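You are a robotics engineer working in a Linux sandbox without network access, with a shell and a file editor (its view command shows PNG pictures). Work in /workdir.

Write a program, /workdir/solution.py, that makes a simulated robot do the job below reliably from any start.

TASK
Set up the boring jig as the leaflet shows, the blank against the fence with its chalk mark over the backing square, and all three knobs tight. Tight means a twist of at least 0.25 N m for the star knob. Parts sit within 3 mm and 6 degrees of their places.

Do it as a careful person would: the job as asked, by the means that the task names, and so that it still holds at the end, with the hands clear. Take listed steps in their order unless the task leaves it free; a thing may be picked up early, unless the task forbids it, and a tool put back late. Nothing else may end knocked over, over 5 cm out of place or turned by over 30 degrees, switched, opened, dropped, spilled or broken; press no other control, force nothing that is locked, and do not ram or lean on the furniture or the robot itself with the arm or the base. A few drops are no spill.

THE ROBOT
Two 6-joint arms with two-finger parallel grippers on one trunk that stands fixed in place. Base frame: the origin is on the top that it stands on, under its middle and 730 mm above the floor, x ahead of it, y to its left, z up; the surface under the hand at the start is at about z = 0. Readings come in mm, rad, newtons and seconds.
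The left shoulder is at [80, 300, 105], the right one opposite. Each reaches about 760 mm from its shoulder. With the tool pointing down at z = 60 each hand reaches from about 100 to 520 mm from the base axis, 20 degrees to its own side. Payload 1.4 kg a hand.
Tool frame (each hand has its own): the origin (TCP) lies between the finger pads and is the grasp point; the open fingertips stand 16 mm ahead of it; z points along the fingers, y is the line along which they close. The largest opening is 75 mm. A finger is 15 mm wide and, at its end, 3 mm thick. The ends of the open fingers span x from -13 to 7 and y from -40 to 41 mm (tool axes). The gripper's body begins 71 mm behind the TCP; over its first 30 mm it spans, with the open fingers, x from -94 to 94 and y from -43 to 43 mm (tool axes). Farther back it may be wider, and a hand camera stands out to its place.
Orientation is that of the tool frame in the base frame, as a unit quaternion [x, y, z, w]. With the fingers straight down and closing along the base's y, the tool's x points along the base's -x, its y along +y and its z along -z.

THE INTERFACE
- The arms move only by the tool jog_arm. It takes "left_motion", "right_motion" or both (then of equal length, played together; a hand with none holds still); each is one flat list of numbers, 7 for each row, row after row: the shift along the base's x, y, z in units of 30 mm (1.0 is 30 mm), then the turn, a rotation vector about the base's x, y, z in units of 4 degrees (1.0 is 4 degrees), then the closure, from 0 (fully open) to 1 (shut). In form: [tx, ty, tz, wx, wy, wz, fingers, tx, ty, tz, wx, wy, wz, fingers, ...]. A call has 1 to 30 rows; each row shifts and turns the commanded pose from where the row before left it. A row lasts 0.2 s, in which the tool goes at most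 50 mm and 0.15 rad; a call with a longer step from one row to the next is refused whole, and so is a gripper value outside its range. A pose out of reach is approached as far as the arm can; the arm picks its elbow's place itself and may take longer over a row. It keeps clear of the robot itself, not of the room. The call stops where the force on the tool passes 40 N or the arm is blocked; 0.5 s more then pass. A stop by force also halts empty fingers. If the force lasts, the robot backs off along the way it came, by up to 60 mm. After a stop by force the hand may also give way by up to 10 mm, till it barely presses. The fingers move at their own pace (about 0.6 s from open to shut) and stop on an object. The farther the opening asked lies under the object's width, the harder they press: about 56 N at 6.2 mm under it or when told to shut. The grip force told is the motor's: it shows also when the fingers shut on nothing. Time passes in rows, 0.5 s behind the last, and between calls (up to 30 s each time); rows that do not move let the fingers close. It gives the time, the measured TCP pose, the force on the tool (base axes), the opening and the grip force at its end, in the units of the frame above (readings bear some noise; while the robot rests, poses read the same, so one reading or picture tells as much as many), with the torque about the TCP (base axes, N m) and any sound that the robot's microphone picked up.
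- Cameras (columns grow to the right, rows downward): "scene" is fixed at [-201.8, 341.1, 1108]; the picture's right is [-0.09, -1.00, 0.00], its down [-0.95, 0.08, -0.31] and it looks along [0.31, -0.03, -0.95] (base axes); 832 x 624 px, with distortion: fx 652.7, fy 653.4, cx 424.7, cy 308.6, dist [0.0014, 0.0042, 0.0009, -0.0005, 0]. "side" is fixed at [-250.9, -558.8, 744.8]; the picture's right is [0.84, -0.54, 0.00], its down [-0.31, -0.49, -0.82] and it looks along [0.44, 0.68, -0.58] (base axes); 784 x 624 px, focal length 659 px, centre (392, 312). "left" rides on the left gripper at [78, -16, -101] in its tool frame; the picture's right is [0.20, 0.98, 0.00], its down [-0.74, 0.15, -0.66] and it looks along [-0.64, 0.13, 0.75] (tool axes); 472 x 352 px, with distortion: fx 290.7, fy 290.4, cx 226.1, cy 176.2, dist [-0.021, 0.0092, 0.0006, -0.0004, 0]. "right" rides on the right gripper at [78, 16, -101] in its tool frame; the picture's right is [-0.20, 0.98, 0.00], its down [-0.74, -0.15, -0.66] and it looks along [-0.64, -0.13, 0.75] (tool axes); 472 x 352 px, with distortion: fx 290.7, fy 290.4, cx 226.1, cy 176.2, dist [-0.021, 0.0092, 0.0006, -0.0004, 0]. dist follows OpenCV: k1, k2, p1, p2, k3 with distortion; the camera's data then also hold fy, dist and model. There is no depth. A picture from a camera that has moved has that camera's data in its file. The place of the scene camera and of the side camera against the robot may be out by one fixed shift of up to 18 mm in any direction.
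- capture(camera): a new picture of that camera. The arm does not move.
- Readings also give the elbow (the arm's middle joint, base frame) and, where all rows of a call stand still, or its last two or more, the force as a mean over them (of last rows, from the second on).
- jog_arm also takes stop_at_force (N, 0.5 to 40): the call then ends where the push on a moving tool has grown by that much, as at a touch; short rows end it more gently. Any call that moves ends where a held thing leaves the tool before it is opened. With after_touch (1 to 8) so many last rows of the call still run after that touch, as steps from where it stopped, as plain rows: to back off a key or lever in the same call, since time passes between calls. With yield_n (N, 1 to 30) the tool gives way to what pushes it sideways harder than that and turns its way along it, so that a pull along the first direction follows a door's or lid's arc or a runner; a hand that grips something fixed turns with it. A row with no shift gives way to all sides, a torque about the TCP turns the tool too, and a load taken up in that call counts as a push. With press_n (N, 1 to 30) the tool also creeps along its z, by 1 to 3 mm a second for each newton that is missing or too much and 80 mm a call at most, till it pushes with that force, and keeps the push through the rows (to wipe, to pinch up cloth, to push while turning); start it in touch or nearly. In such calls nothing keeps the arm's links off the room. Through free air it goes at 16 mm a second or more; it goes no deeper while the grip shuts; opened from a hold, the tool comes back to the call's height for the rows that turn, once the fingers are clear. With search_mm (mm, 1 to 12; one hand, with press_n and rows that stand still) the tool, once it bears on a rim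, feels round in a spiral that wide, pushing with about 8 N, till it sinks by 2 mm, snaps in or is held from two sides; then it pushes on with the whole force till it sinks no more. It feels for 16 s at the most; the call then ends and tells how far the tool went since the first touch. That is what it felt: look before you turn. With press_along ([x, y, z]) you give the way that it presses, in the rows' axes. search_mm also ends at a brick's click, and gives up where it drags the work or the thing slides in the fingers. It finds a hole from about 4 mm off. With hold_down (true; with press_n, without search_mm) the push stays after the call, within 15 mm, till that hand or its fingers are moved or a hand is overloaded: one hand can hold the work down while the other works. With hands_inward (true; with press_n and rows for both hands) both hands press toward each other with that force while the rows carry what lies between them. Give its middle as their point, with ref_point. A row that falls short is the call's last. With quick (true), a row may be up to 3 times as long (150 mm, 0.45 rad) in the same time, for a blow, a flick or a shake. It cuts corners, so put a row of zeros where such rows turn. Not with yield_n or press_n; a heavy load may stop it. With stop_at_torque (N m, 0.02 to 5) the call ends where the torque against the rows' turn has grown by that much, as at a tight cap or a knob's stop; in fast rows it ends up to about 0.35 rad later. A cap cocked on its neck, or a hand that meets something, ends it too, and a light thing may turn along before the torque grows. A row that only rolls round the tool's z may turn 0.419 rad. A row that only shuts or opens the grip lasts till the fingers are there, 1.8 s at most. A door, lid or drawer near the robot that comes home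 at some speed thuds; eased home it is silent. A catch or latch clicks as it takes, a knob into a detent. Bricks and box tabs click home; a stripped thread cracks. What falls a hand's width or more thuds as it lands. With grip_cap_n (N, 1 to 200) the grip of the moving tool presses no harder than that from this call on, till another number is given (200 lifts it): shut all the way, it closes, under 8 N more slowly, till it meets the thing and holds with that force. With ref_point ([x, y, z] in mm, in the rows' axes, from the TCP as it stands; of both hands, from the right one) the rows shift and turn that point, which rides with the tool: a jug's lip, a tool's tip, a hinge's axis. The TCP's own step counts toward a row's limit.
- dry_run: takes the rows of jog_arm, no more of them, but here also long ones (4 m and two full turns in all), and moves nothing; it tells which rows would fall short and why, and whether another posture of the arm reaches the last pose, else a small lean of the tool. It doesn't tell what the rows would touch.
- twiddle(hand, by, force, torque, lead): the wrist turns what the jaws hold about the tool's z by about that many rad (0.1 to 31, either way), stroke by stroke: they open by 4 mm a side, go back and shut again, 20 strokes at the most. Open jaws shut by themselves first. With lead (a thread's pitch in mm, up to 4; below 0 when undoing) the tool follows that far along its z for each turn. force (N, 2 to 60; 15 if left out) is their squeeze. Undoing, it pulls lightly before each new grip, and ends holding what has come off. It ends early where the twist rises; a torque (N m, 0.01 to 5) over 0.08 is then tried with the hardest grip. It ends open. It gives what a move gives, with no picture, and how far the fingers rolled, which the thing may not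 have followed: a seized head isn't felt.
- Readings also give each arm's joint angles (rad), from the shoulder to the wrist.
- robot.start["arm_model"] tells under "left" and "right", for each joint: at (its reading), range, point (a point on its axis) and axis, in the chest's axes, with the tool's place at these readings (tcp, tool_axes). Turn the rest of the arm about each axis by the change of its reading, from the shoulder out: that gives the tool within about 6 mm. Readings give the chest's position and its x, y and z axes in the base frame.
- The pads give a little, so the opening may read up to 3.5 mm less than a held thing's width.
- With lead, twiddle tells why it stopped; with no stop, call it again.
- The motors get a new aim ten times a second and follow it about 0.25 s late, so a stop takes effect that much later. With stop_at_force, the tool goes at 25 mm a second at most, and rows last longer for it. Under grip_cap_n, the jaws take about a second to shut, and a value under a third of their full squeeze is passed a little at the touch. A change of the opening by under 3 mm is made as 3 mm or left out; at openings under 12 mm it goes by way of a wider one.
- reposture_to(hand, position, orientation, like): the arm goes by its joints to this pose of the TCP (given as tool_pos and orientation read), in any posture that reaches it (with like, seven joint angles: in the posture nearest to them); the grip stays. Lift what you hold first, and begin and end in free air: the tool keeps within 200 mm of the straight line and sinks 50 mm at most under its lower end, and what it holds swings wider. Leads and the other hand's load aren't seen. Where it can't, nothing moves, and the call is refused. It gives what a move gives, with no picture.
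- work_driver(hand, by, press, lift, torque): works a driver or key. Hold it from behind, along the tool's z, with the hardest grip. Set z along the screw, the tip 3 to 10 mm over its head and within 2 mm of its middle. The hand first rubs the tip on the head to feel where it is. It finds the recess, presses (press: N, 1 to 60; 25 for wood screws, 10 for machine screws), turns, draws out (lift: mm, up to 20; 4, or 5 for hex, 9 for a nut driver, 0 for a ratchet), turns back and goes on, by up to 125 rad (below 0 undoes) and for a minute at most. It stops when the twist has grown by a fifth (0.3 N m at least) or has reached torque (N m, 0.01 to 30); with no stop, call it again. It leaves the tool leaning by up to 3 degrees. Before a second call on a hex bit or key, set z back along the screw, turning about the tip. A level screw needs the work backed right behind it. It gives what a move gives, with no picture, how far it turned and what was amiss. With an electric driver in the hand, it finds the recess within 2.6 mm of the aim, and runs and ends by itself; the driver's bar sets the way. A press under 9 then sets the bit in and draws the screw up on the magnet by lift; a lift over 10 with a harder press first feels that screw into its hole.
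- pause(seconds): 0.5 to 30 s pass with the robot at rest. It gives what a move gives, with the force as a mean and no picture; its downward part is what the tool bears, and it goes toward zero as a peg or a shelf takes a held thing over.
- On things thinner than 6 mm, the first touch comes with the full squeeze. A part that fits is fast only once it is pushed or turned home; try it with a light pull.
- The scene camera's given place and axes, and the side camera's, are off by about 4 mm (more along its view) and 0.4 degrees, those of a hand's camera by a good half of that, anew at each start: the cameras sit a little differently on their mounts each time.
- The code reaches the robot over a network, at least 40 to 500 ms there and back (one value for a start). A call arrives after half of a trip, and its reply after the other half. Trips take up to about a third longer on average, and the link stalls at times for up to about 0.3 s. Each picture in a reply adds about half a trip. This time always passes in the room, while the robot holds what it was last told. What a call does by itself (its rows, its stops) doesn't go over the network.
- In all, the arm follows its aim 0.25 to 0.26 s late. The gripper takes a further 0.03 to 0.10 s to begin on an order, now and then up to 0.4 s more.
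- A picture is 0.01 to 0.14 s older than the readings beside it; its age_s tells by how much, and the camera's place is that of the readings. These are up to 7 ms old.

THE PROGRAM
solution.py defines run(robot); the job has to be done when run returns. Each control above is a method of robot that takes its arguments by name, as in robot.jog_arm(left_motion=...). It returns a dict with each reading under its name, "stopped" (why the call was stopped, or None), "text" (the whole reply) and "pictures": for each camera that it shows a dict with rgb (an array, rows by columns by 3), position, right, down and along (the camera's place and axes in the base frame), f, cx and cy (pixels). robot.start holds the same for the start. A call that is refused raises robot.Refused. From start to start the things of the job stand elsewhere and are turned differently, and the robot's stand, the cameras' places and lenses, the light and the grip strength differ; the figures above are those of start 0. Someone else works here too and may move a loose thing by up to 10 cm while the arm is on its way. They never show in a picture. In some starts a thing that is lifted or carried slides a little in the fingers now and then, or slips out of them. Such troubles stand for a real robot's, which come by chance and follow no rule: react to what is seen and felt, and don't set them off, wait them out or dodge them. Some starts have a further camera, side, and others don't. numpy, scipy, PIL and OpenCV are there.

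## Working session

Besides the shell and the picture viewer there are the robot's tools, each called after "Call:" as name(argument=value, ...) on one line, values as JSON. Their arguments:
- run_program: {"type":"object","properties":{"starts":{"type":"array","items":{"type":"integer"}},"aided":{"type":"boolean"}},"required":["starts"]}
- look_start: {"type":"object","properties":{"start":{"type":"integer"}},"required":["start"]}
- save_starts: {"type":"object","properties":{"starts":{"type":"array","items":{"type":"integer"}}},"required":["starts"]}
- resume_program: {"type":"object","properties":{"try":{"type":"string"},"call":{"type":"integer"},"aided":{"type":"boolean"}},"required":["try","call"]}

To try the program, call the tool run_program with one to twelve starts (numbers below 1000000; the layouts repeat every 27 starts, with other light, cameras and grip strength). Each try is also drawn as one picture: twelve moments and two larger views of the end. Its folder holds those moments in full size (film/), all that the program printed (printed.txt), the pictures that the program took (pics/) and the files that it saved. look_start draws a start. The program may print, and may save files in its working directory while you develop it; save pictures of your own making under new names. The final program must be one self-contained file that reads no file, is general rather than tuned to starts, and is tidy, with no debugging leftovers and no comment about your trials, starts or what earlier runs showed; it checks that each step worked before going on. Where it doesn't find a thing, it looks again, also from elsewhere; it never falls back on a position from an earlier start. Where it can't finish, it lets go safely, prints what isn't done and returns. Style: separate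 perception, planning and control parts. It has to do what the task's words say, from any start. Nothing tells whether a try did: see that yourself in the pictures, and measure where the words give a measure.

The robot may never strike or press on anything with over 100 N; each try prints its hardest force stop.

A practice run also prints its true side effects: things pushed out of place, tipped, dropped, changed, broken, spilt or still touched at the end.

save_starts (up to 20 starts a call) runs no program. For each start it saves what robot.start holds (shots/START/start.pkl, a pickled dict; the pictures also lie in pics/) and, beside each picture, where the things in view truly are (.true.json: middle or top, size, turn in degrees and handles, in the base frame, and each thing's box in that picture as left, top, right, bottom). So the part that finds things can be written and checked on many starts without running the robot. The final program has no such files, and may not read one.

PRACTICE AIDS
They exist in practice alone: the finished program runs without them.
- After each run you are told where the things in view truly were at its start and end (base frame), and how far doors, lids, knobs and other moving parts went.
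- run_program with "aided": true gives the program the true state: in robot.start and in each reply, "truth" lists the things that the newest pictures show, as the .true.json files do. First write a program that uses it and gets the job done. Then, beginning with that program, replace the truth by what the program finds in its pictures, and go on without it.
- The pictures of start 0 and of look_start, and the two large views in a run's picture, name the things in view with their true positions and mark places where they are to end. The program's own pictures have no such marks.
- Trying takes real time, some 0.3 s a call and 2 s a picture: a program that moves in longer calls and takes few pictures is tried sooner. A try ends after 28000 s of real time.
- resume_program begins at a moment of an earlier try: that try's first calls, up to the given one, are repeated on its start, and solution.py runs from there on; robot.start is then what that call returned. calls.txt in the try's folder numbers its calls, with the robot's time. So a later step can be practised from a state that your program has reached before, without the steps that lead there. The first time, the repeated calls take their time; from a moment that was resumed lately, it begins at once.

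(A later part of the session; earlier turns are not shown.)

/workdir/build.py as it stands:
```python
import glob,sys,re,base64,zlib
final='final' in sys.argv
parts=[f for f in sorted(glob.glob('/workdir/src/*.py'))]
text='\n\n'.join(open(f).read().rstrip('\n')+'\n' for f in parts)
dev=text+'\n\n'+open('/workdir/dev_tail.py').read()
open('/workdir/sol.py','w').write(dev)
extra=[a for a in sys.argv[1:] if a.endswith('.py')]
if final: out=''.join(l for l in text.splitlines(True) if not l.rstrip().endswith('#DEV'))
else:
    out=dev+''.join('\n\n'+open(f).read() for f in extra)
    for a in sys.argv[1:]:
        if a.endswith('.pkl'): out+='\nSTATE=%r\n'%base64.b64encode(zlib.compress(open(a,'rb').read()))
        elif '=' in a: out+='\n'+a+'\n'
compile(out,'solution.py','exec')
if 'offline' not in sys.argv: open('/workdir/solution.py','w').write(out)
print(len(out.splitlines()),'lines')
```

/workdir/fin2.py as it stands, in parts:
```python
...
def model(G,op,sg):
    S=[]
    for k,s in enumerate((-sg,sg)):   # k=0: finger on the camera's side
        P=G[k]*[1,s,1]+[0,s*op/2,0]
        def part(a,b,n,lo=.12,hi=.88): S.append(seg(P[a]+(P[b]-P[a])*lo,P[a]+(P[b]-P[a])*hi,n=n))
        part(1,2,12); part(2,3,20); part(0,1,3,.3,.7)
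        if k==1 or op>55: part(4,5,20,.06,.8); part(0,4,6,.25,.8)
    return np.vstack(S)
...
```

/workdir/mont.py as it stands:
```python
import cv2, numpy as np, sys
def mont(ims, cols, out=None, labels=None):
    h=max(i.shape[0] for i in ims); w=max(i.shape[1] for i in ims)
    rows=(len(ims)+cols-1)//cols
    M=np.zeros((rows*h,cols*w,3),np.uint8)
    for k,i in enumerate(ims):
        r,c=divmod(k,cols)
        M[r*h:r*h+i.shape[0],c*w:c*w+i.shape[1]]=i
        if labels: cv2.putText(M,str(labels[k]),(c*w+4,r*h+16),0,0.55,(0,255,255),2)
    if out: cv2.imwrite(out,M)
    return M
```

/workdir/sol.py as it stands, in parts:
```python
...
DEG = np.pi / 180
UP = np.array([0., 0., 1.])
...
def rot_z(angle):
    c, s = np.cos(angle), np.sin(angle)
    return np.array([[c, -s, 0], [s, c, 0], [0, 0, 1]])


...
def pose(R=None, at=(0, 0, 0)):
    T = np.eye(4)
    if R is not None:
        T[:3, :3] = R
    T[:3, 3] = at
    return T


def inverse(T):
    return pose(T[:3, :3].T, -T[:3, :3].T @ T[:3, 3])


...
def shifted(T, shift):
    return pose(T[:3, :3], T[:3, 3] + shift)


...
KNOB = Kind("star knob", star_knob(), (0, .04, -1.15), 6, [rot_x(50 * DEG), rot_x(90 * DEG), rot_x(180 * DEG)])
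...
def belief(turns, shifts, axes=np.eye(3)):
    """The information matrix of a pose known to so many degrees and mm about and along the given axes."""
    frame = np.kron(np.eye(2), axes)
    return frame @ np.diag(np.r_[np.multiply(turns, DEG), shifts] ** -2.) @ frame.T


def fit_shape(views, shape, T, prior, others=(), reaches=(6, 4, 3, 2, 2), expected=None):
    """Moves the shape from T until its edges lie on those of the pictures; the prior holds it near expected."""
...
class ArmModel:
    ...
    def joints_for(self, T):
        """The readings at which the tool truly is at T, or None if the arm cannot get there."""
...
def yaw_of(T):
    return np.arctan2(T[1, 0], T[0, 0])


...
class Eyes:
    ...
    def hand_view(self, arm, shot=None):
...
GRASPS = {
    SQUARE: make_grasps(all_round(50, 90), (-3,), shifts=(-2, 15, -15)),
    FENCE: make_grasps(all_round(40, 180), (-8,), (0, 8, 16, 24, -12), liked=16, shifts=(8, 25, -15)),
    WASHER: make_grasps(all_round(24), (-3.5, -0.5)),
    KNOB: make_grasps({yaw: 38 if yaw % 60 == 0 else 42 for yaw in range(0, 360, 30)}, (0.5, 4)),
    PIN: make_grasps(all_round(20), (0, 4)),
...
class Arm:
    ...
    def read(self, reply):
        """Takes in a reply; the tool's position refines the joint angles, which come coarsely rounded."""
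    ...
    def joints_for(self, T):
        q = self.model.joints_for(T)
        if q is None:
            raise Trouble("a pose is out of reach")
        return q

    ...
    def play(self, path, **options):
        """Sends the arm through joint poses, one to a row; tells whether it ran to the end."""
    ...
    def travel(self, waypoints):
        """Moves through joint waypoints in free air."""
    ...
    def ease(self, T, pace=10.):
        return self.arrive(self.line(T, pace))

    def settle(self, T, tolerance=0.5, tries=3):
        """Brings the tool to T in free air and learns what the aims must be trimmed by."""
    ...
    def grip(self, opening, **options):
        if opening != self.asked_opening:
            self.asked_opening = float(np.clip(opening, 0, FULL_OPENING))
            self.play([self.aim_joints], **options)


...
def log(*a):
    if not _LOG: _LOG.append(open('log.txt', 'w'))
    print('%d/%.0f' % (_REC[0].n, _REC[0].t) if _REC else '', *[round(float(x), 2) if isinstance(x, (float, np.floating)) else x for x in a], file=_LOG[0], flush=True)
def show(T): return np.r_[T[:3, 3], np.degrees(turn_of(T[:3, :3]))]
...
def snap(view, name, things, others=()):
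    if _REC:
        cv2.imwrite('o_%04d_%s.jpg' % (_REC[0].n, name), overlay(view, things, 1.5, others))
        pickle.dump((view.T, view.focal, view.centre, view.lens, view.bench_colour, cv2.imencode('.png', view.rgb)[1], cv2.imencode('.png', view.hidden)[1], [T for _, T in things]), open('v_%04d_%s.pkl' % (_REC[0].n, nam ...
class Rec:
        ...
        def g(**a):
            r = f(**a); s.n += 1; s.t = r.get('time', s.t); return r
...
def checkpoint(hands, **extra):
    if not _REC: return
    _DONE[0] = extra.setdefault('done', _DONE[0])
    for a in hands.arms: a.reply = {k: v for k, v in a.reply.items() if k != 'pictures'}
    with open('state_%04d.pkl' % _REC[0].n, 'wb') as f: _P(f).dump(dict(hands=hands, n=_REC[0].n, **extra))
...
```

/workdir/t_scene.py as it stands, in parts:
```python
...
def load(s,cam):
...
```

```bash
cd /workdir && cut -c1-170 runs/014_start24/log.txt | tail -75; ls runs/014_start24 | head -100 | tr '\n' ' '
```

```text
151/284     lined up [ 0.63 -2.01  0.52] [ 5.94  1.64 -0.1 ]
152/287     settle [ 0.17 -0.22 -0.51] [ 0.03 -0.37  0.51 -0.4  -0.16  0.13]
153/287   in hand 0.52 69 [ 1.63 -0.25 -2.52  0.14  2.18 -0.02]
153/287   base True 0.72 307 [-0.17  0.45 -0.09  0.09 -0.05 -0.04]
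153/287     lined up [-0.89  1.67  5.9 ] [2.27 0.67 0.19]
154/290     settle [-0.7  -0.33 -0.91] [ 0.   -0.26  0.46 -0.33 -0.27  0.03]
155/292     settle [ 0.2   0.16 -0.57] [ 0.03 -0.31  0.65 -0.42 -0.21  0.09]
156/292   in hand 0.55 68 [ 3.27 -0.65 -3.41 -0.01 -4.72  0.  ]
156/292   base True 0.74 310 [ 0.17 -0.43  0.29  0.06  0.03  0.02]
156/292     lined up [-1.88  3.58  6.35] [-4.52 -1.31 -0.05]
157/295     settle [0.13 0.3  0.74] [ 0.02 -0.26  0.7  -0.5  -0.22  0.07]
158/297     settle [1.02 0.28 0.19] [ 0.04 -0.33  0.67 -0.52 -0.13  0.12]
159/300     entry [ 0.04 -0.25 -1.05] [-0.6 -0.3 -0.5]
160/302     lowered [ 0.77  0.25 -0.13] [ 0.2  0.  -0.8]
164/306   base True 0.62 245 [-0.26  0.33 -0.17  0.    0.04  0.02]
164/306   refine washer 0.58 74 [ 1.29 -0.37 -2.11 -1.66 -1.13  2.17]
164/306 STEP right washer
165/310     travel 8 [-0.2   0.07 -2.09]
166/310   examine washer [(np.float64(0.9), np.float64(0.71), np.float64(0.49)), (np.float64(0.84), np.float64(0.64), np.float64(0.5)), (np.float64(0.33), np.float64(0.3)
166/310   examine knob board [(np.float64(0.44), np.float64(0.26), np.float64(0.64)), (np.float64(0.13), np.float64(0.11), np.float64(0.48))] [ 5.86 -2.19 -4.11  0.11 -0.
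166/310   examine star knob [(np.float64(1.16), np.float64(0.68), np.float64(0.66)), (np.float64(0.57), np.float64(0.36), np.float64(0.61))] [ 1.38 -0.76 -2.   -8.39  6.8
166/310  plan left 0 3.13 39 True
168/322     travel 35 [-0.04 -0.66  0.41]
169/322   refine washer 0.6 103 [ 1.65 -0.06  0.62  0.01  0.04  2.72]
171/326     settle [-0.53 -0.83 -0.5 ] [ 0.03 -0.31  0.62 -0.64 -0.18  0.1 ]
172/328     settle [-0.75 -0.16 -1.98] [ 0.1  -0.16  0.37 -0.28 -0.01  0.12]
173/331     at grasp [-0.73 -0.27  1.13] [5.1 7.  2.1]
174/332     gripped 22.7 24 56.4
176/339     travel 18 [ 0.15 -1.14 -1.03]
177/339   in hand 0.55 72 [-3.56  0.25  4.25  0.2  -0.34  0.02]
177/339   base True 0.68 341 [ 0.19  0.67 -0.14 -0.1  -0.01 -0.12]
178/342     settle [ 1.03 -1.77  1.04] [ 0.08 -0.23  0.77 -0.56  0.06  0.05]
179/344     settle [-0.07 -0.55  0.74] [ 0.28  0.07  0.37 -0.26 -0.    0.25]
180/344   in hand 0.51 70 [ 2.18 -0.21 -3.22  0.26  2.61  0.02]
180/344   base True 0.69 331 [-0.03  0.27  0.04 -0.16 -0.04  0.01]
180/344     lined up [ 0.05 -2.05  5.31] [-2.67 -0.07 -0.1 ]
181/347     settle [ 0.55  0.42 -0.04] [ 0.41 -0.04  0.35 -0.24  0.1   0.36]
182/349     settle [ 0.16 -0.24  0.03] [ 0.33  0.04  0.28 -0.22  0.06  0.39]
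183/349   in hand 0.55 70 [-0.65  0.07  1.03  0.26 -1.01 -0.01]
183/349   base True 0.7 334 [-0.03 -0.29  0.07 -0.1  -0.02 -0.05]
183/349     lined up [-0.09  1.28  2.01] [ 0.93 -0.3   0.09]
184/352     settle [0.04 0.09 0.33] [ 0.37  0.09  0.22 -0.19  0.08  0.42]
185/352   in hand 0.55 70 [-0.1   0.02  0.11  0.22  0.15  0.02]
185/352   base True 0.69 338 [ 0.27 -0.3  -0.07 -0.14 -0.03 -0.13]
185/352     lined up [-0.21  0.34  2.55] [-0.18 -0.09  0.17]
186/355     settle [-0.27 -0.14 -0.31] [ 0.39  0.02  0.23 -0.22  0.14  0.38]
187/357     entry [ 0.22 -0.04 -0.1 ] [1.  0.3 0.2]
188/360     lowered [-0.21  1.01 -1.23] [-1.  -0.6 -0.1]
192/364   base True 0.71 443 [-0.43  0.23  0.1  -0.11 -0.01 -0.08]
192/364   refine washer 0.0 0 [-0.37  2.28 -4.18  2.23  0.3  -0.04]
192/364 STEP left star knob
193/369     travel 16 [-0.54 -0.93 -2.17]
194/369   examine star knob [(np.float64(0.83), np.float64(0.61), np.float64(0.53)), (np.float64(0.76), np.float64(0.56), np.float64(0.52)), (np.float64(0.45), np.float64
194/369   examine knob board [(np.float64(0.19), np.float64(0.14), np.float64(0.52)), (np.float64(0.17), np.float64(0.13), np.float64(0.51))] [ 11.78 -10.07  -3.47   0.02
194/369   examine star knob [(np.float64(0.91), np.float64(0.63), np.float64(0.56)), (np.float64(0.33), np.float64(0.25), np.float64(0.51))] [-1.23  1.33  0.65 -0.49 -0.3
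194/369  plan left -12 0.94 53 True
195/376     travel 7 [-0.72 -1.4  -3.23]
196/376   refine star knob 0.47 247 [-0.36  0.08  0.    0.19  0.92 -0.71]
198/380     settle [-2.8   0.88 -1.13] [ 0.38 -0.    0.31 -0.28  0.08  0.3 ]
199/382     settle [-0.61  0.16  1.09] [ 0.17 -0.17  0.71 -0.44  0.14  0.18]
200/384     at grasp [ 0.45 -0.55  2.07] [ 1.   0.7 -0.1]
201/386     gripped 36.7 38 56.2
203/391     travel 9 [ 0.36 -2.17 -0.81]
204/391   in hand 0.63 154 [-0.11  0.04  1.26  0.44  3.05 -0.21]
204/391   base True 0.79 574 [-0.06  0.41 -0.03  0.11 -0.18  0.07]
205/394     settle [1.12 0.08 2.25] [ 0.11 -0.36  0.89 -0.51  0.1   0.13]
206/396     settle [ 0.1  -0.49  0.57] [ 0.17 -0.34  0.53 -0.3   0.04  0.1 ]
207/396   in hand 0.63 154 [-0.08  0.    0.15  0.22  0.07  0.05]
207/396   base True 0.8 535 [ 0.65 -0.99  0.14  0.01 -0.14  0.03]
207/396     lined up [-0.9   1.5   2.35] [ 0.38 -0.26  0.13]
208/399     settle [ 0.11 -0.05  0.02] [ 0.21 -0.29  0.39 -0.11  0.    0.06]
209/399   in hand 0.63 170 [ 0.02  0.   -0.03  0.15 -0.    0.09]
209/399   base True 0.8 556 [-0.39  0.57 -0.24  0.05 -0.09  0.09]
209/399     lined up [ 0.34 -0.54  3.23] [ 0.2  -0.02 -0.28]
209/399 exit
calibration_left.pkl calls.txt film film.png log.txt o_0021_inspect.jpg o_0021_take.jpg o_0023_search.jpg o_0025_inspect.jpg o_0043_take.jpg o_0051_sight.jpg o_0054_sight.jpg o_0056_sight.jpg o_0064_check.jpg o_0066_inspect.jpg o_0068_take.jpg o_0075_sight.jpg o_0078_sight.jpg o_0086_check.jpg o_0088_inspect.jpg o_0091_take.jpg o_0101_inspect.jpg o_0103_take.jpg o_0113_inspect.jpg o_0115_take.jpg o_0125_inspect.jpg o_0127_take.jpg o_0134_sight.jpg o_0137_sight.jpg o_0140_sight.jpg o_0143_sight.jpg o_0148_sight.jpg o_0151_sight.jpg o_0153_sight.jpg o_0156_sight.jpg o_0164_check.jpg o_0166_inspect.jpg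 o_0169_take.jpg o_0177_sight.jpg o_0180_sight.jpg o_0183_sight.jpg o_0185_sight.jpg o_0192_check.jpg o_0194_inspect.jpg o_0196_take.jpg o_0204_sight.jpg o_0207_sight.jpg o_0209_sight.jpg pics printed.txt solution.py state_0018.pkl state_0056.pkl state_0064.pkl state_0078.pkl state_0086.pkl state_0143.pkl state_0156.pkl state_0164.pkl state_0185.pkl state_0192.pkl state_0209.pkl v_0021_inspect.pkl v_0021_take.pkl v_0023_search.pkl v_0025_inspect.pkl v_0043_take.pkl v_0051_sight.pkl v_0054_sight.pkl v_0056_sight.pkl v_0064_check.pkl v_0066_inspect.pkl v_0068_take.pkl v_0075_sight.pkl v_0078_sight.pkl v_0086_check.pkl v_0088_inspect.pkl v_0091_take.pkl v_0101_inspect.pkl v_0103_take.pkl v_0113_inspect.pkl v_0115_take.pkl v_0125_inspect.pkl v_0127_take.pkl v_0134_sight.pkl v_0137_sight.pkl v_0140_sight.pkl v_0143_sight.pkl v_0148_sight.pkl v_0151_sight.pkl v_0153_sight.pkl v_0156_sight.pkl v_0164_check.pkl v_0166_inspect.pkl v_0169_take.pkl v_0177_sight.pkl v_0180_sight.pkl v_0183_sight.pkl v_0185_sight.pkl v_0192_check.pkl 
```

```bash
cd /workdir && cut -c1-420 runs/014_start12/log.txt | sed -n 14,60p; sed -n 60,72p runs/014_start12/calls.txt | cut -c1-250
```

```text
19/53   calibration view 1 0.73 465 [277.05 249.61  34.09  -0.36   0.03 -90.25]
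19/53 calibrate 2 1.95 [-0.14 -0.21 -0.44 -0.21  1.18  0.99] [ 1.97 -1.04  6.46  6.02] [-0.17 -0.12  0.01] [ 0.17 -2.62 -0.09 -1.85 -1.37 -2.42]
19/53   calibration view 2 0.76 509 [280.36 248.07  36.33   0.22   0.23 -89.98]
19/53 calibrate 3 3.32 [ 0.13 -0.5  -0.37 -0.15  1.06  1.17] [ 3.14 -1.22  7.17  5.81] [-0.27  0.1  -0.03] [-0.96 -0.02 -0.9  -1.97 -1.64 -4.07]
19/53   calibration view 3 0.85 454 [278.03 247.71  35.84   0.04   0.19 -90.27]
19/53 calibrate 4 4.76 [ 0.02 -0.62  0.19 -0.72  1.09  1.1 ] [ 2.9  -0.19  7.62  5.72] [-0.26  0.21 -0.02] [-1.24 -0.93 -1.96 -2.08 -1.53 -3.05]
19/53   calibration view 4 0.81 389 [278.49 247.51  35.53  -0.35  -0.07 -90.55]
19/53 calibrate 5 8.03 [ 0.17 -0.45  0.22 -0.7   1.33  1.27] [4.22 0.42 8.7  5.11] [-0.02  0.12 -0.02] [-1.2  -0.89 -2.2  -2.   -1.58 -2.65]
19/53   calibration view 5 0.71 465 [279.97 250.13  36.23  -0.36  -0.23 -90.14]
19/53 calibrate 6 11.41 [ 0.78 -0.18  0.29 -0.92  1.53  1.87] [ 4.05 -0.16  7.17  5.62] [ 0.06  0.06 -0.05] [-0.94  0.06 -1.77 -2.12 -1.28 -1.19]
19/53   calibration view 6 0.73 830 [279.18 248.71  36.37   0.02  -0.03 -90.04]
19/53 calibrate 7 12.56 [ 0.76 -0.2   0.31 -0.95  1.51  1.84] [ 3.47 -0.19  6.5   6.5 ] [ 0.07  0.06 -0.04] [-1.09  0.04 -2.13 -2.15 -1.31 -1.44]
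19/53   calibration view 7 0.65 557 [278.96 247.65  35.85   0.09   0.33 -90.32]
19/53 calibrate 8 14.66 [ 0.75 -0.14  0.26 -0.96  1.49  1.86] [3.68 0.4  6.62 6.22] [ 0.05  0.03 -0.04] [-0.94  0.01 -1.8  -2.2  -1.26 -1.14]
19/53   calibration view 8 0.72 603 [278.7  248.31  35.92  -0.29  -0.01 -90.04]
19/53 calibrate 9 15.88 [ 0.76 -0.12  0.2  -0.94  1.52  1.85] [3.63 0.3  6.7  6.67] [ 0.06  0.06 -0.05] [-0.93  0.07 -2.08 -2.22 -1.29 -1.67]
21/66     travel 33 [-0.55  0.85 -0.37]
22/66   search ['stop pin']
23/66   search []
23/66 survey [('base', 279, 248, 36, 1.0), ('aflet', 599, 251, 136, 1.0), ('board', 344, 493, 7, 0.96), ('fence', 423, 247, 14, 1.43), ('blank', 174, -66, 10, 1.19), ('p bar', 313, -135, 6, 1.43), ('quare', 103, 83, 5, 0.95), ('block', 365, -26, 12, 1.24), (' knob', 485, 519, 11, 1.03), (' knob', 465, 443, 11, 0.9), (' knob', 290, 465, 27, 0.64), ('p pin', 481, 285, 17, 1.17), ('asher', 336, 524, 24, 0.97), ('asher',
23/66 STEP backing square
24/82     travel 20 [-1.02 -1.43 -0.72]
25/82   examine backing square [(np.float64(0.95), np.float64(0.55), np.float64(0.84))] [ 0.31 -0.94 -1.2  -0.09  0.01  0.24]
26/82     dry run every row is in reach
27/82     dry run every row is in reach
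28/82     dry run every row is in reach
29/82     dry run every row is in reach
30/82     dry run every row is in reach
31/82     dry run every row is in reach
32/82     dry run every row is in reach
33/82     dry run every row is in reach
34/82     dry run every row is in reach
35/82     dry run every row is in reach
36/82     dry run every row is in reach
37/82     dry run every row is in reach
38/82     dry run every row is in reach
39/82     dry run every row is in reach
40/82     dry run every row is in reach
41/82     dry run every row is in reach
41/82  plan left 0 2.01 59 True
42/90     travel 2 [ 0.04 -0.41 -0.34]
43/90   refine backing square 0.59 190 [-0.54  0.31  0.52 -0.38 -0.1   0.11]
45/94     settle [-0.72 -0.11 -0.7 ] [0. 0. 0. 0. 0. 0.]
46/96     at grasp [ 0.32  0.04 -0.25] [ 0.9 -1.1 -0.3]
47/98     gripped 49.0 50 53.6
50/108     travel 30 [ 0.47 -0.58 -0.92]
51/108   in hand 0.64 138 [-0.64  0.11  0.99  0.09 -1.14 -0.32]
60 123.8 s capture
61 126.2 s jog_arm
62 128.9 s jog_arm
63 146.3 s jog_arm
64 148.5 s jog_arm
65 149.8 s jog_arm
66 151.2 s jog_arm
67 152.3 s jog_arm
68 152.7 s capture
69 156.2 s jog_arm
70 159.9 s jog_arm
71 163.2 s jog_arm
72 163.6 s capture
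```

```bash
cd /workdir && cut -c1-420 runs/014_start12/log.txt | sed -n 61,110p; python3 - <<'E'
import sys; sys.path.insert(0,'.')
from mont import mont
import cv2
ims=[cv2.imread('runs/014_start24/'+f) for f in ['o_0209_sight.jpg','o_0185_sight.jpg','o_0192_check.jpg','o_0078_sight.jpg']]
mont(ims,2,'v/a.png',['209','185','192','78'])
E
```

```text
51/108   base True 0.79 462 [-0.97 -0.73  0.27  0.19  0.12 -0.3 ]
52/111     settle [ 0.96  1.28 -0.24] [ 0.17  0.04  0.08 -0.12  0.09  0.18]
53/113     settle [ 0.07  0.48 -0.05] [-0.13  0.12  0.06 -0.31 -0.04 -0.21]
54/113   in hand 0.55 136 [ 1.53 -0.56 -1.97  0.14  1.45 -0.01]
54/113   base True 0.78 462 [ 0.56  0.54 -0.03  0.19  0.11 -0.14]
54/113     lined up [-0.02 -2.51  5.09] [-1.28  0.01 -0.11]
55/116     settle [-0.64 -1.06 -0.35] [-0.31  0.09  0.13 -0.41 -0.18 -0.41]
56/118     settle [ 0.24 -0.09  0.39] [-0.09  0.1   0.17 -0.33 -0.11 -0.16]
57/118   in hand 0.71 139 [-1.64  0.58  2.11  0.02 -1.58  0.08]
57/118   base True 0.78 462 [-0.13 -0.42 -0.13  0.16  0.12 -0.19]
57/118     lined up [-0.75  2.15  0.65] [1.48 0.09 0.11]
58/121     settle [0.28 0.25 0.52] [-0.01  0.04  0.14 -0.35 -0.02 -0.19]
59/124     settle [ 0.51 -0.41 -0.37] [-0.26  0.17 -0.   -0.23 -0.33 -0.41]
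60/124   in hand 0.7 138 [ 0.08  0.28 -0.07  0.16  0.09  0.16]
60/124   base True 0.77 466 [-0.13  0.72  0.09  0.17  0.12 -0.16]
60/124     lined up [-0.67 -0.45  3.34] [-0.31 -0.04 -0.25]
61/126     settle [-0.19  0.09 -0.43] [-0.08  0.15  0.05 -0.37 -0.19 -0.19]
62/129     entry [ 0.17 -0.31  3.74] [-0.7  0.2  3.7]
63/146     search [ 0.05  0.66 -3.17] [-3.  -0.1 12.1] time: 146.3
left_tool_pos: [288.1, 274.2, 48.1]
left_orientation: [-0.696, 0.715, -0.036, -0.049]
left_contact_force: [-3.0, -0.1, 12.1]
left_mean force: [-0.8, 1.45, 10.26]
left_torque: [0.24, 0.04, 0.01]
left_opening: 49.0
left_grip_force: 54.1
left_joint angles: [-0.162, -0.072, 0.0, 2.232, 1.019, 1.456, 1.381]
left_elbow: [61.0, 300.1, 368.0]
right_tool_pos: [398.8, -296.1, 120.9]
right_orient
64/148     lowered [0.2  0.47 1.16] [-3.   2.  15.2]
68/152   base True 0.73 482 [ 0.17  0.53 -0.13  0.44  0.04 -0.31]
68/152   refine backing square 0.65 141 [ 0.45 -2.15  3.12  0.41 -0.59 -0.34]
68/152 STEP fence
69/156    stopped: None 85.48 [-12.3   1.4   2. ]
70/160    stopped: None 66.16 [-1.9  0.1  0.2]
71/163     travel 6 [-2.1   3.45  2.56]
72/163   examine fence [(np.float64(0.82), np.float64(0.55), np.float64(0.57))] [ 3.98  7.38 -1.95  0.02  0.   -1.75]
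72/163   examine knob board [(np.float64(0.57), np.float64(0.53), np.float64(0.58)), (np.float64(0.4), np.float64(0.43), np.float64(0.55))] [ 4.1  -2.02 -0.89 -0.01 -0.06 -0.88]
72/163   examine star knob [] 
72/163   examine stop pin [(np.float64(0.73), np.float64(0.46), np.float64(0.6)), (np.float64(0.52), np.float64(0.36), np.float64(0.56)), (np.float64(0.51), np.float64(0.35), np.float64(0.56))] [-1.45 -3.15 -0.3  -0.04 -0.01 -8.03]
72/163  plan left 16 0.25 55 True
73/171     travel 21 [-0.03  2.35 -9.95]
74/171   refine fence 0.79 324 [ -0.89 -10.33  -0.49   0.03   0.07  -0.17]
76/175    stopped: stopped in row 5 (left hand): the force on the tool passed its limit at 40 N (the readings are from after the stop); the commanded pose is now the measured one 14.11 [ 0.8  0.7 -0.2]
76/175     settle [  2.66   0.26 -11.8 ] [-0.14  0.24  0.05 -0.38 -0.25 -0.36]
77/177     settle [  1.6    0.02 -10.87] [ 0.02  0.64  0.45 -0.78  0.15 -0.51]
78/180    stopped: None 41.01 [-1.  -0.5 22.1]
78/180     at grasp [  1.98   0.02 -31.08] [-1.  -0.5 22.1]
79/181 TROUBLE the fingers met something beside the fence
```

View /workdir/v/a.png

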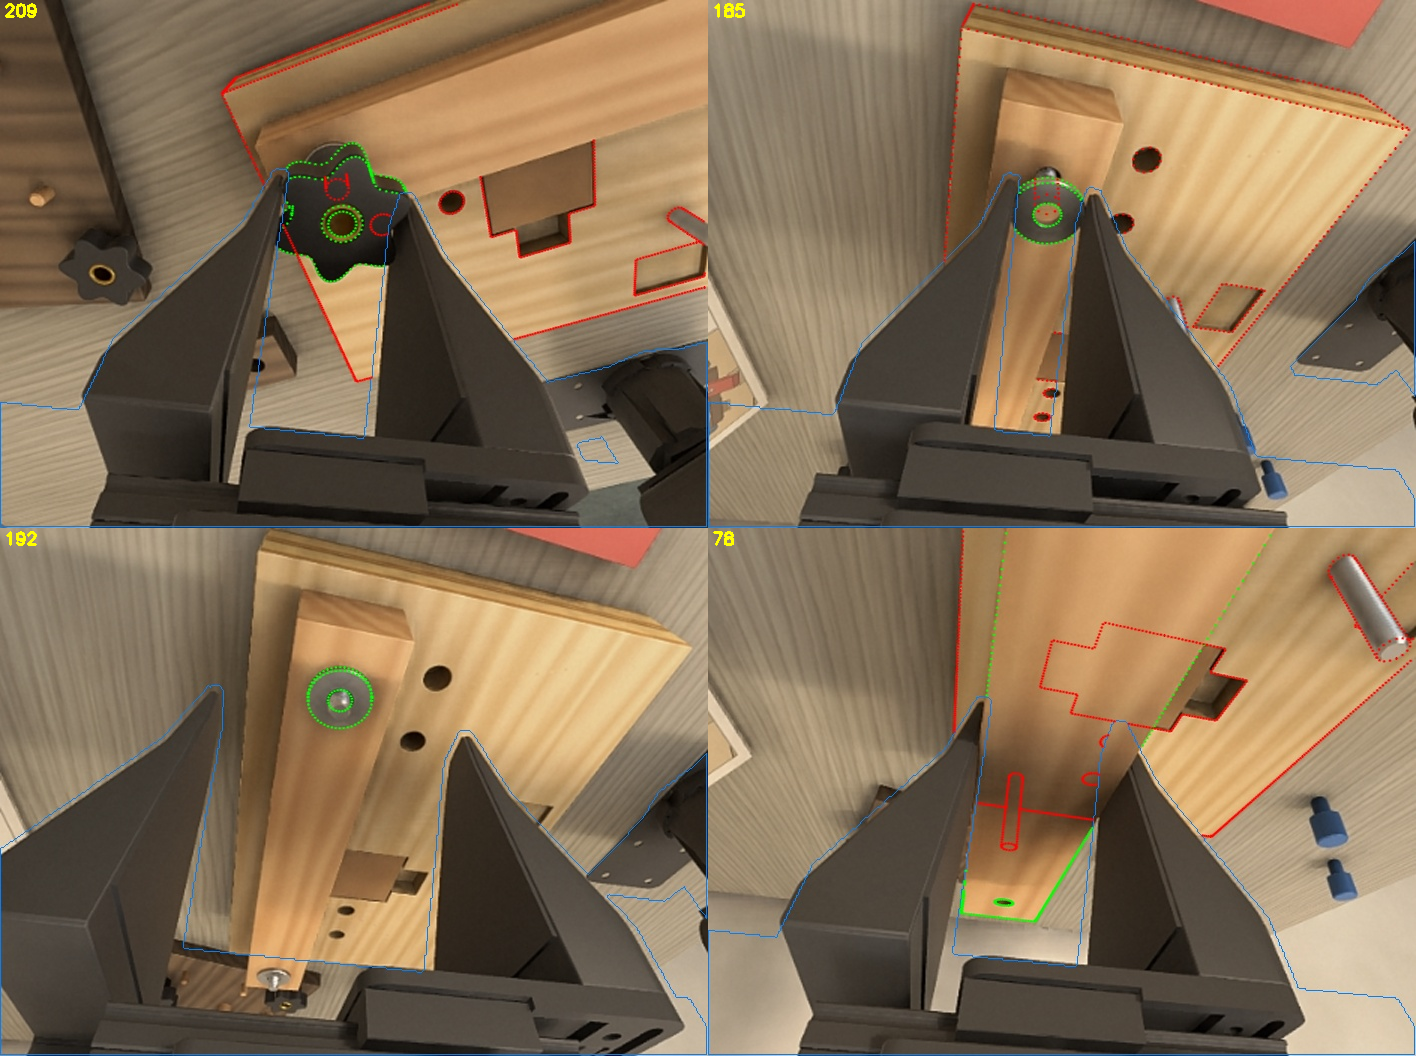

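```bash
cd /workdir
cat > x4.py <<'E'
def about(T, centre, angle, dz=0.):
    return pose(at=centre + UP * dz) @ pose(rot_z(angle)) @ pose(at=-centre) @ T

def experiment(job, d):
    h = job.hands; plan = d['plan']; arm = plan.arm; goal = d['goal']; robot = h.robot
    seat = h.world.base.T @ plan.seat; c = seat[:3, 3]
    def st(name):
        log(name, 'knob', (arm.tool @ arm.held - seat)[:3, 3], 'F', arm.force, 'T', arm.torque, 'open', arm.opening, 'q6', arm.joints[5], arm.reply.get('stopped'), [l for l in arm.reply['text'].split('\n') if 'sound' in l or 'heard' in l])
    arm.settle(shifted(goal, UP * 14), 0.35, 2); st('above')
    for z in (10, 7, 4):
        arm.ease(shifted(goal, UP * z), 4); st('down %d' % z)
    def ok(a): return arm.model.joints_for(about(shifted(goal, UP * 6), c, a * DEG)) is not None
    rng = [a for a in range(-300, 300, 10) if ok(a)]; log('range', rng)
    lo = 0
    while lo - 10 in rng: lo -= 10
    hi = 0
    while hi + 10 in rng: hi += 10
    def arc(a, b, z0, z1, **o):
        n = int(abs(b - a) * DEG / 0.13) + 1
        return arm.play([arm.joints_for(about(goal, c, (a + (b - a) * k / n) * DEG, z0 + (z1 - z0) * k / n)) + arm.trim for k in range(1, n + 1)], **o)
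    lo = max(lo + 10, -180)
    arc(0, lo / 2, 4, 4); st('turned half')
    arc(lo / 2, lo, 4, 4); st('turned %d' % lo)
    arc(lo, lo, 4, 9); st('relaxed')
    arc(lo, lo, 9, 15); st('pulled')
    arc(lo, lo, 15, 8); st('back')
    arm.grip(52); st('opened')
    view = h.eyes.hand_view(arm)
    fit = fit_shape([view], KNOB.shape, arm.tool @ arm.held, belief((4, 4, 20), (2, 2, 3)))
    log('seen', fit.support, show(inverse(seat) @ fit.T)); snap(view, 'knob', [(KNOB.shape, fit.T)])
    z = (arm.tool @ arm.held - seat)[2, 3]
    # regrasp upright
    centre = np.r_[c[:2], c[2] + z]
    knob = pose(rot_z(yaw_of(fit.T)), centre)
    opts = [(abs(arm.model.joints_for(knob @ g.T)[5]), i) for i, g in enumerate(GRASPS[KNOB]) if g.pitch == 0 and g.width == 38 and g.cost == 0 and arm.model.joints_for(knob @ g.T) is not None]
    T = knob @ GRASPS[KNOB][min(opts)[1]].T
    T[:2, 3] = c[:2]
    arm.ease(shifted(arm.tool, UP * 25)); arm.travel([arm.joints_for(shifted(T, UP * 25))]); arm.settle(shifted(T, UP * 18)); arm.ease(T)
    arm.grip(0); st('regripped')
    checkpoint(h, plan=plan, goal=goal)
    for k in range(3):
        r = robot.twiddle(hand=arm.side, by=12., force=15, torque=0.35, lead=1.25); arm.read(r)
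        log('twiddle', (arm.tool - T)[:3, 3], ' | '.join(l for l in r['text'].split('\n') if not l.startswith(('right_', 'chest'))))
        view = h.eyes.hand_view(arm)
        fit = fit_shape([view], KNOB.shape, knob, belief((4, 4, 20), (1, 1, 6)))
        log('seen', fit.support, show(inverse(seat) @ fit.T)); snap(view, 'knob', [(KNOB.shape, fit.T)])
E
python3 build.py x4.py runs/014_start24/state_0209.pkl
```

```text
2072 lines
```

Call:
resume_program(try="014_start24", call=209)

```text
start 24: the program ran to its end; ended at 618 s after 24 calls; force stops 0; side effects: none; picture: runs/015_start24/film.png
truly, at the start (base frame, mm): backing square middle [60.0, 129.0, 6.0], turned 26.0 degrees; beech fence middle [420.0, 370.0, 15.0], turned -94.0 degrees; washer middle [371.0, 671.0, 25.0], turned -107.0 degrees; stop pin middle [102.0, 486.0, 18.0], turned -144.0 degrees; washer middle [323.0, 686.0, 25.0], turned -107.0 degrees; stop pin middle [15.0, 573.0, 18.0], turned 12.0 degrees; opener blank middle [360.0, 50.0, 11.0], turned -30.0 degrees; heel block middle [419.0, 155.0, 13.0], turned 101.0 degrees; clamp bar middle [262.0, 166.0, 7.0], turned -92.0 degrees; star knob middle [437.0, 694.0, 14.0], turned 164.0 degrees; star knob middle [435.0, 615.0, 27.0], turned 93.0 degrees; star knob middle [310.0, 595.0, 27.0], turned 177.0 degrees; cross screw middle [463.0, -298.0, 24.0], turned -90.0 degrees; cross screw middle [463.0, -342.0, 24.0], turned -90.0 degrees; screw block middle [463.0, -320.0, 11.0], turned -90.0 degrees; jig base middle [278.0, 350.0, 41.0], turned -90.0 degrees
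truly, at the end (base frame, mm): backing square middle [288.0, 380.0, 32.0], turned -180.0 degrees; beech fence middle [331.0, 350.0, 53.0], turned -90.0 degrees; washer middle [331.0, 235.0, 70.0], turned 178.0 degrees; stop pin middle [102.0, 486.0, 18.0], turned -144.0 degrees; washer middle [331.0, 466.0, 70.0], turned -138.0 degrees; stop pin middle [15.0, 573.0, 18.0], turned 12.0 degrees; opener blank middle [360.0, 50.0, 11.0], turned -30.0 degrees; heel block middle [419.0, 155.0, 13.0], turned 101.0 degrees; clamp bar middle [262.0, 166.0, 7.0], turned -92.0 degrees; star knob middle [437.0, 694.0, 14.0], turned 164.0 degrees; star knob middle [331.0, 465.0, 89.0], turned 172.0 degrees; star knob middle [310.0, 595.0, 27.0], turned 177.0 degrees; cross screw middle [463.0, -298.0, 24.0], turned -90.0 degrees; cross screw middle [463.0, -342.0, 24.0], turned -90.0 degrees; screw block middle [463.0, -320.0, 11.0], turned -90.0 degrees; jig base middle [278.0, 350.0, 41.0], turned -90.0 degrees
```

```bash
cd /workdir; cut -c1-900 runs/015_start24/log.txt; cat runs/015_start24/printed.txt | head; ls runs/015_start24
```

```text
210/401     settle [-0.35  0.26 -0.4 ] [ 0.18 -0.32  0.45 -0.16 -0.09  0.15]
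211/404     settle [ 0.67 -0.08  0.26] [ 0.14 -0.19  0.34 -0.03 -0.05  0.03]
211/404 above knob [-0.7   0.03 13.74] F [-0.2  0.4  0.6] T [-0.01  0.02  0.  ] open 36.7 q6 1.83 None []
212/406 down 10 knob [ 0.21  0.2  10.66] F [0.7 0.5 0.6] T [ 0.03 -0.02  0.04] open 36.7 q6 1.84 None []
213/408 down 7 knob [ 0.39 -0.67  7.37] F [-4.9 -4.3 -2.9] T [ 0.02 -0.02 -0.06] open 36.7 q6 1.85 None []
214/410 down 4 knob [ 0.14 -0.06  5.3 ] F [-1.3 -1.  -0.6] T [ 0.09 -0.21  0.02] open 36.7 q6 1.83 None []
214/410 range [-240, -230, -220, -210, -200, -190, -180, -170, -160, -150, -140, -130, -120, -110, -100, -90, -80, -70, -60, -50, -40, -30, -20, -10, 0, 10, 120, 130, 140, 150, 160, 170, 180, 190, 200, 210, 220, 230, 240, 250, 260, 270, 280, 290]
215/413 turned half knob [-0.31  0.04  5.38] F [-1.2 -1.  -0.7] T [-0.2   0.22  0.13] open 36.7 q6 0.41 None []
216/417 turned -180 knob [ 0.93 -0.5   4.84] F [4.4 2.1 2.6] T [0.13 0.04 0.13] open 36.7 q6 -0.91 None []
217/418 relaxed knob [ 0.25 -0.77  5.13] F [ 0.  -0.2 -3. ] T [0.11 0.07 0.03] open 36.7 q6 -0.91 None []
218/419 pulled knob [ 0.12 -0.73  5.43] F [-6.2 -1.8 -9.2] T [ 0.25  0.06 -0.02] open 36.7 q6 -0.91 None []
219/420 back knob [ 0.68 -0.6   4.66] F [-0.1  1.   1.6] T [0.02 0.05 0.03] open 36.7 q6 -0.91 None []
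220/421 opened knob [ 0.38 -0.57  5.89] F [ 1.3 -0.6 -0.5] T [ 0.03 -0.02  0.07] open 51.6 q6 -0.92 None []
221/421 seen 0.68 [  -0.4    -0.56    5.65   -1.15    0.28 -179.1 ]
223/428     travel 10 [-0.31 -1.71 -0.12]
224/430     settle [-0.6   0.48  0.12] [ 0.23 -0.27  0.39 -0.16 -0.01  0.27]
225/432     settle [-0.17 -0.14  0.81] [ 0.23 -0.48  0.63 -0.35  0.16  0.23]
227/436 regripped knob [1.72 0.45 6.74] F [7.1 4.7 1.9] T [0.   0.08 0.03] open 36.5 q6 -0.03 None []
228/489 twiddle [ 0.57 -3.26 -5.32] time: 488.9 | left_tool_pos: [333.8, 457.5, 98.3] | left_orientation: [0.739, 0.674, -0.012, -0.01] | left_contact_force: [-0.2, 1.6, 0.4] | left_torque: [-0.03, 0.04, -0.03] | left_opening: 41.0 | left_grip_force: 9.3 | left_joint angles: [-0.391, 0.11, 0.0, 1.815, 1.246, 1.583, -2.054] | left_elbow: [105.1, 319.0, 367.0] | fingers rolled: 1.798 | strokes: 5 | stopped: the arm has no room for the strokes
229/489 seen 0.25 [  -0.36   -0.62    4.87   -4.19   -0.42 -179.94]
230/552 twiddle [  0.29  -6.04 -14.29] time: 551.8 | left_tool_pos: [333.4, 454.7, 89.4] | left_orientation: [0.742, 0.67, -0.016, -0.014] | left_contact_force: [0.1, 0.3, 0.8] | left_mean force: [0.23, 0.71, 0.74] | left_torque: [-0.01, 0.05, -0.03] | left_opening: 74.8 | left_grip_force: 0.1 | left_joint angles: [-0.382, 0.117, 0.0, 1.843, 1.22, 1.587, -2.056] | left_elbow: [107.1, 319.0, 367.1] | fingers rolled: 0.052 | strokes: 3
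231/552 seen 0.24 [   0.44   -0.34    5.64    0.9    -2.54 -176.71]
232/618 twiddle [  0.41  -9.82 -25.81] time: 617.7 | left_tool_pos: [333.4, 451.0, 78.0] | left_orientation: [0.747, 0.664, -0.02, -0.021] | left_contact_force: [0.4, 0.4, 0.5] | left_mean force: [0.45, 0.38, 0.22] | left_torque: [-0.06, 0.02, 0.02] | left_opening: 74.8 | left_grip_force: 0.0 | left_joint angles: [-0.365, 0.129, 0.0, 1.878, 1.187, 1.597, -2.053] | left_elbow: [110.1, 319.0, 367.2] | fingers rolled: 0.052 | strokes: 3
233/618 seen 0.18 [   0.45   -0.3     5.42    1.85   -1.06 -174.84]
calls.txt
film
film.png
log.txt
o_0221_knob.jpg
o_0229_knob.jpg
o_0231_knob.jpg
o_0233_knob.jpg
pics
printed.txt
solution.py
state_0227.pkl
v_0221_knob.pkl
v_0229_knob.pkl
v_0231_knob.pkl
v_0233_knob.pkl
```

```bash
cd /workdir && python3 - <<'E'
import json,glob
d=json.load(open(glob.glob('shots/24/pics/*scene.true.json')[0]))
for t in (d if isinstance(d,list) else d['things']): print(t)
import sys; sys.path.insert(0,'.')
from mont import mont
import cv2
ims=[cv2.imread('runs/015_start24/'+f) for f in ['o_0221_knob.jpg','o_0229_knob.jpg']]
mont(ims,2,'v/a.png',['221','229'])
E
```

```text
{'name': 'backing square', 'centre': [60.0, 129.0, 6.0], 'size': [50.0, 50.0, 12.0], 'yaw': 26.0, 'tilt': 0, 'foot_top_z': [0.0, 12.0], 'box': [403, 408, 432, 440]}
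{'name': 'beech fence', 'centre': [420.0, 370.0, 15.0], 'size': [280.0, 40.0, 30.0], 'yaw': -94.0, 'tilt': 0, 'foot_top_z': [0.0, 30.0], 'box': [302, 163, 442, 244]}
{'name': 'washer', 'centre': [371.0, 671.0, 25.0], 'size': [24.0, 23.0, 3.0], 'yaw': -107.0, 'tilt': 0, 'foot_top_z': [23.0, 26.0], 'box': [213, 163, 226, 175]}
{'name': 'stop pin', 'centre': [102.0, 486.0, 18.0], 'size': [20.0, 20.0, 36.0], 'yaw': -144.0, 'tilt': 0, 'foot_top_z': [0.0, 36.0], 'box': [239, 322, 252, 335]}
{'name': 'washer', 'centre': [323.0, 686.0, 25.0], 'size': [24.0, 23.0, 3.0], 'yaw': -107.0, 'tilt': 0, 'foot_top_z': [23.0, 26.0], 'box': [195, 181, 208, 193]}
{'name': 'stop pin', 'centre': [15.0, 573.0, 18.0], 'size': [20.0, 20.0, 36.0], 'yaw': 12.0, 'tilt': 0, 'foot_top_z': [0.0, 36.0], 'box': [174, 347, 188, 360]}
{'name': 'opener blank', 'centre': [360.0, 50.0, 11.0], 'size': [130.0, 46.0, 22.0], 'yaw': -30.0, 'tilt': 0, 'foot_top_z': [0.0, 22.0], 'box': [482, 260, 551, 323]}
{'name': 'heel block', 'centre': [419.0, 155.0, 13.0], 'size': [36.0, 24.0, 26.0], 'yaw': 101.0, 'tilt': 0, 'foot_top_z': [0.0, 26.0], 'box': [466, 233, 487, 253]}
{'name': 'clamp bar', 'centre': [262.0, 166.0, 7.0], 'size': [28.0, 94.0, 14.0], 'yaw': -92.0, 'tilt': 0, 'foot_top_z': [0.0, 14.0], 'box': [423, 291, 457, 342]}
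{'name': 'star knob', 'centre': [437.0, 694.0, 14.0], 'size': [42.0, 38.0, 24.0], 'yaw': 164.0, 'tilt': 11, 'foot_top_z': [-2.0, 29.0], 'box': [213, 128, 234, 147]}
{'name': 'star knob', 'centre': [435.0, 615.0, 27.0], 'size': [42.0, 38.0, 24.0], 'yaw': 93.0, 'tilt': 0, 'foot_top_z': [15.0, 39.0], 'box': [248, 138, 269, 161]}
{'name': 'star knob', 'centre': [310.0, 595.0, 27.0], 'size': [42.0, 38.0, 24.0], 'yaw': 177.0, 'tilt': 0, 'foot_top_z': [15.0, 39.0], 'box': [228, 197, 251, 219]}
{'name': 'cross screw', 'centre': [463.0, -298.0, 24.0], 'size': [11.0, 11.0, 15.0], 'yaw': -90.0, 'tilt': 0, 'foot_top_z': [16.0, 31.0], 'box': [712, 304, 718, 310]}
{'name': 'cross screw', 'centre': [463.0, -342.0, 24.0], 'size': [11.0, 11.0, 15.0], 'yaw': -90.0, 'tilt': 0, 'foot_top_z': [16.0, 31.0]}
{'name': 'screw block', 'centre': [463.0, -320.0, 11.0], 'size': [90.0, 40.0, 22.0], 'yaw': -90.0, 'tilt': 0, 'foot_top_z': [0.0, 22.0], 'box': [695, 297, 744, 332]}
{'name': 'jig base', 'centre': [278.0, 350.0, 41.0], 'size': [300.0, 180.0, 81.0], 'yaw': -90.0, 'tilt': 0, 'foot_top_z': [0.0, 81.0], 'box': [258, 198, 444, 345]}
```

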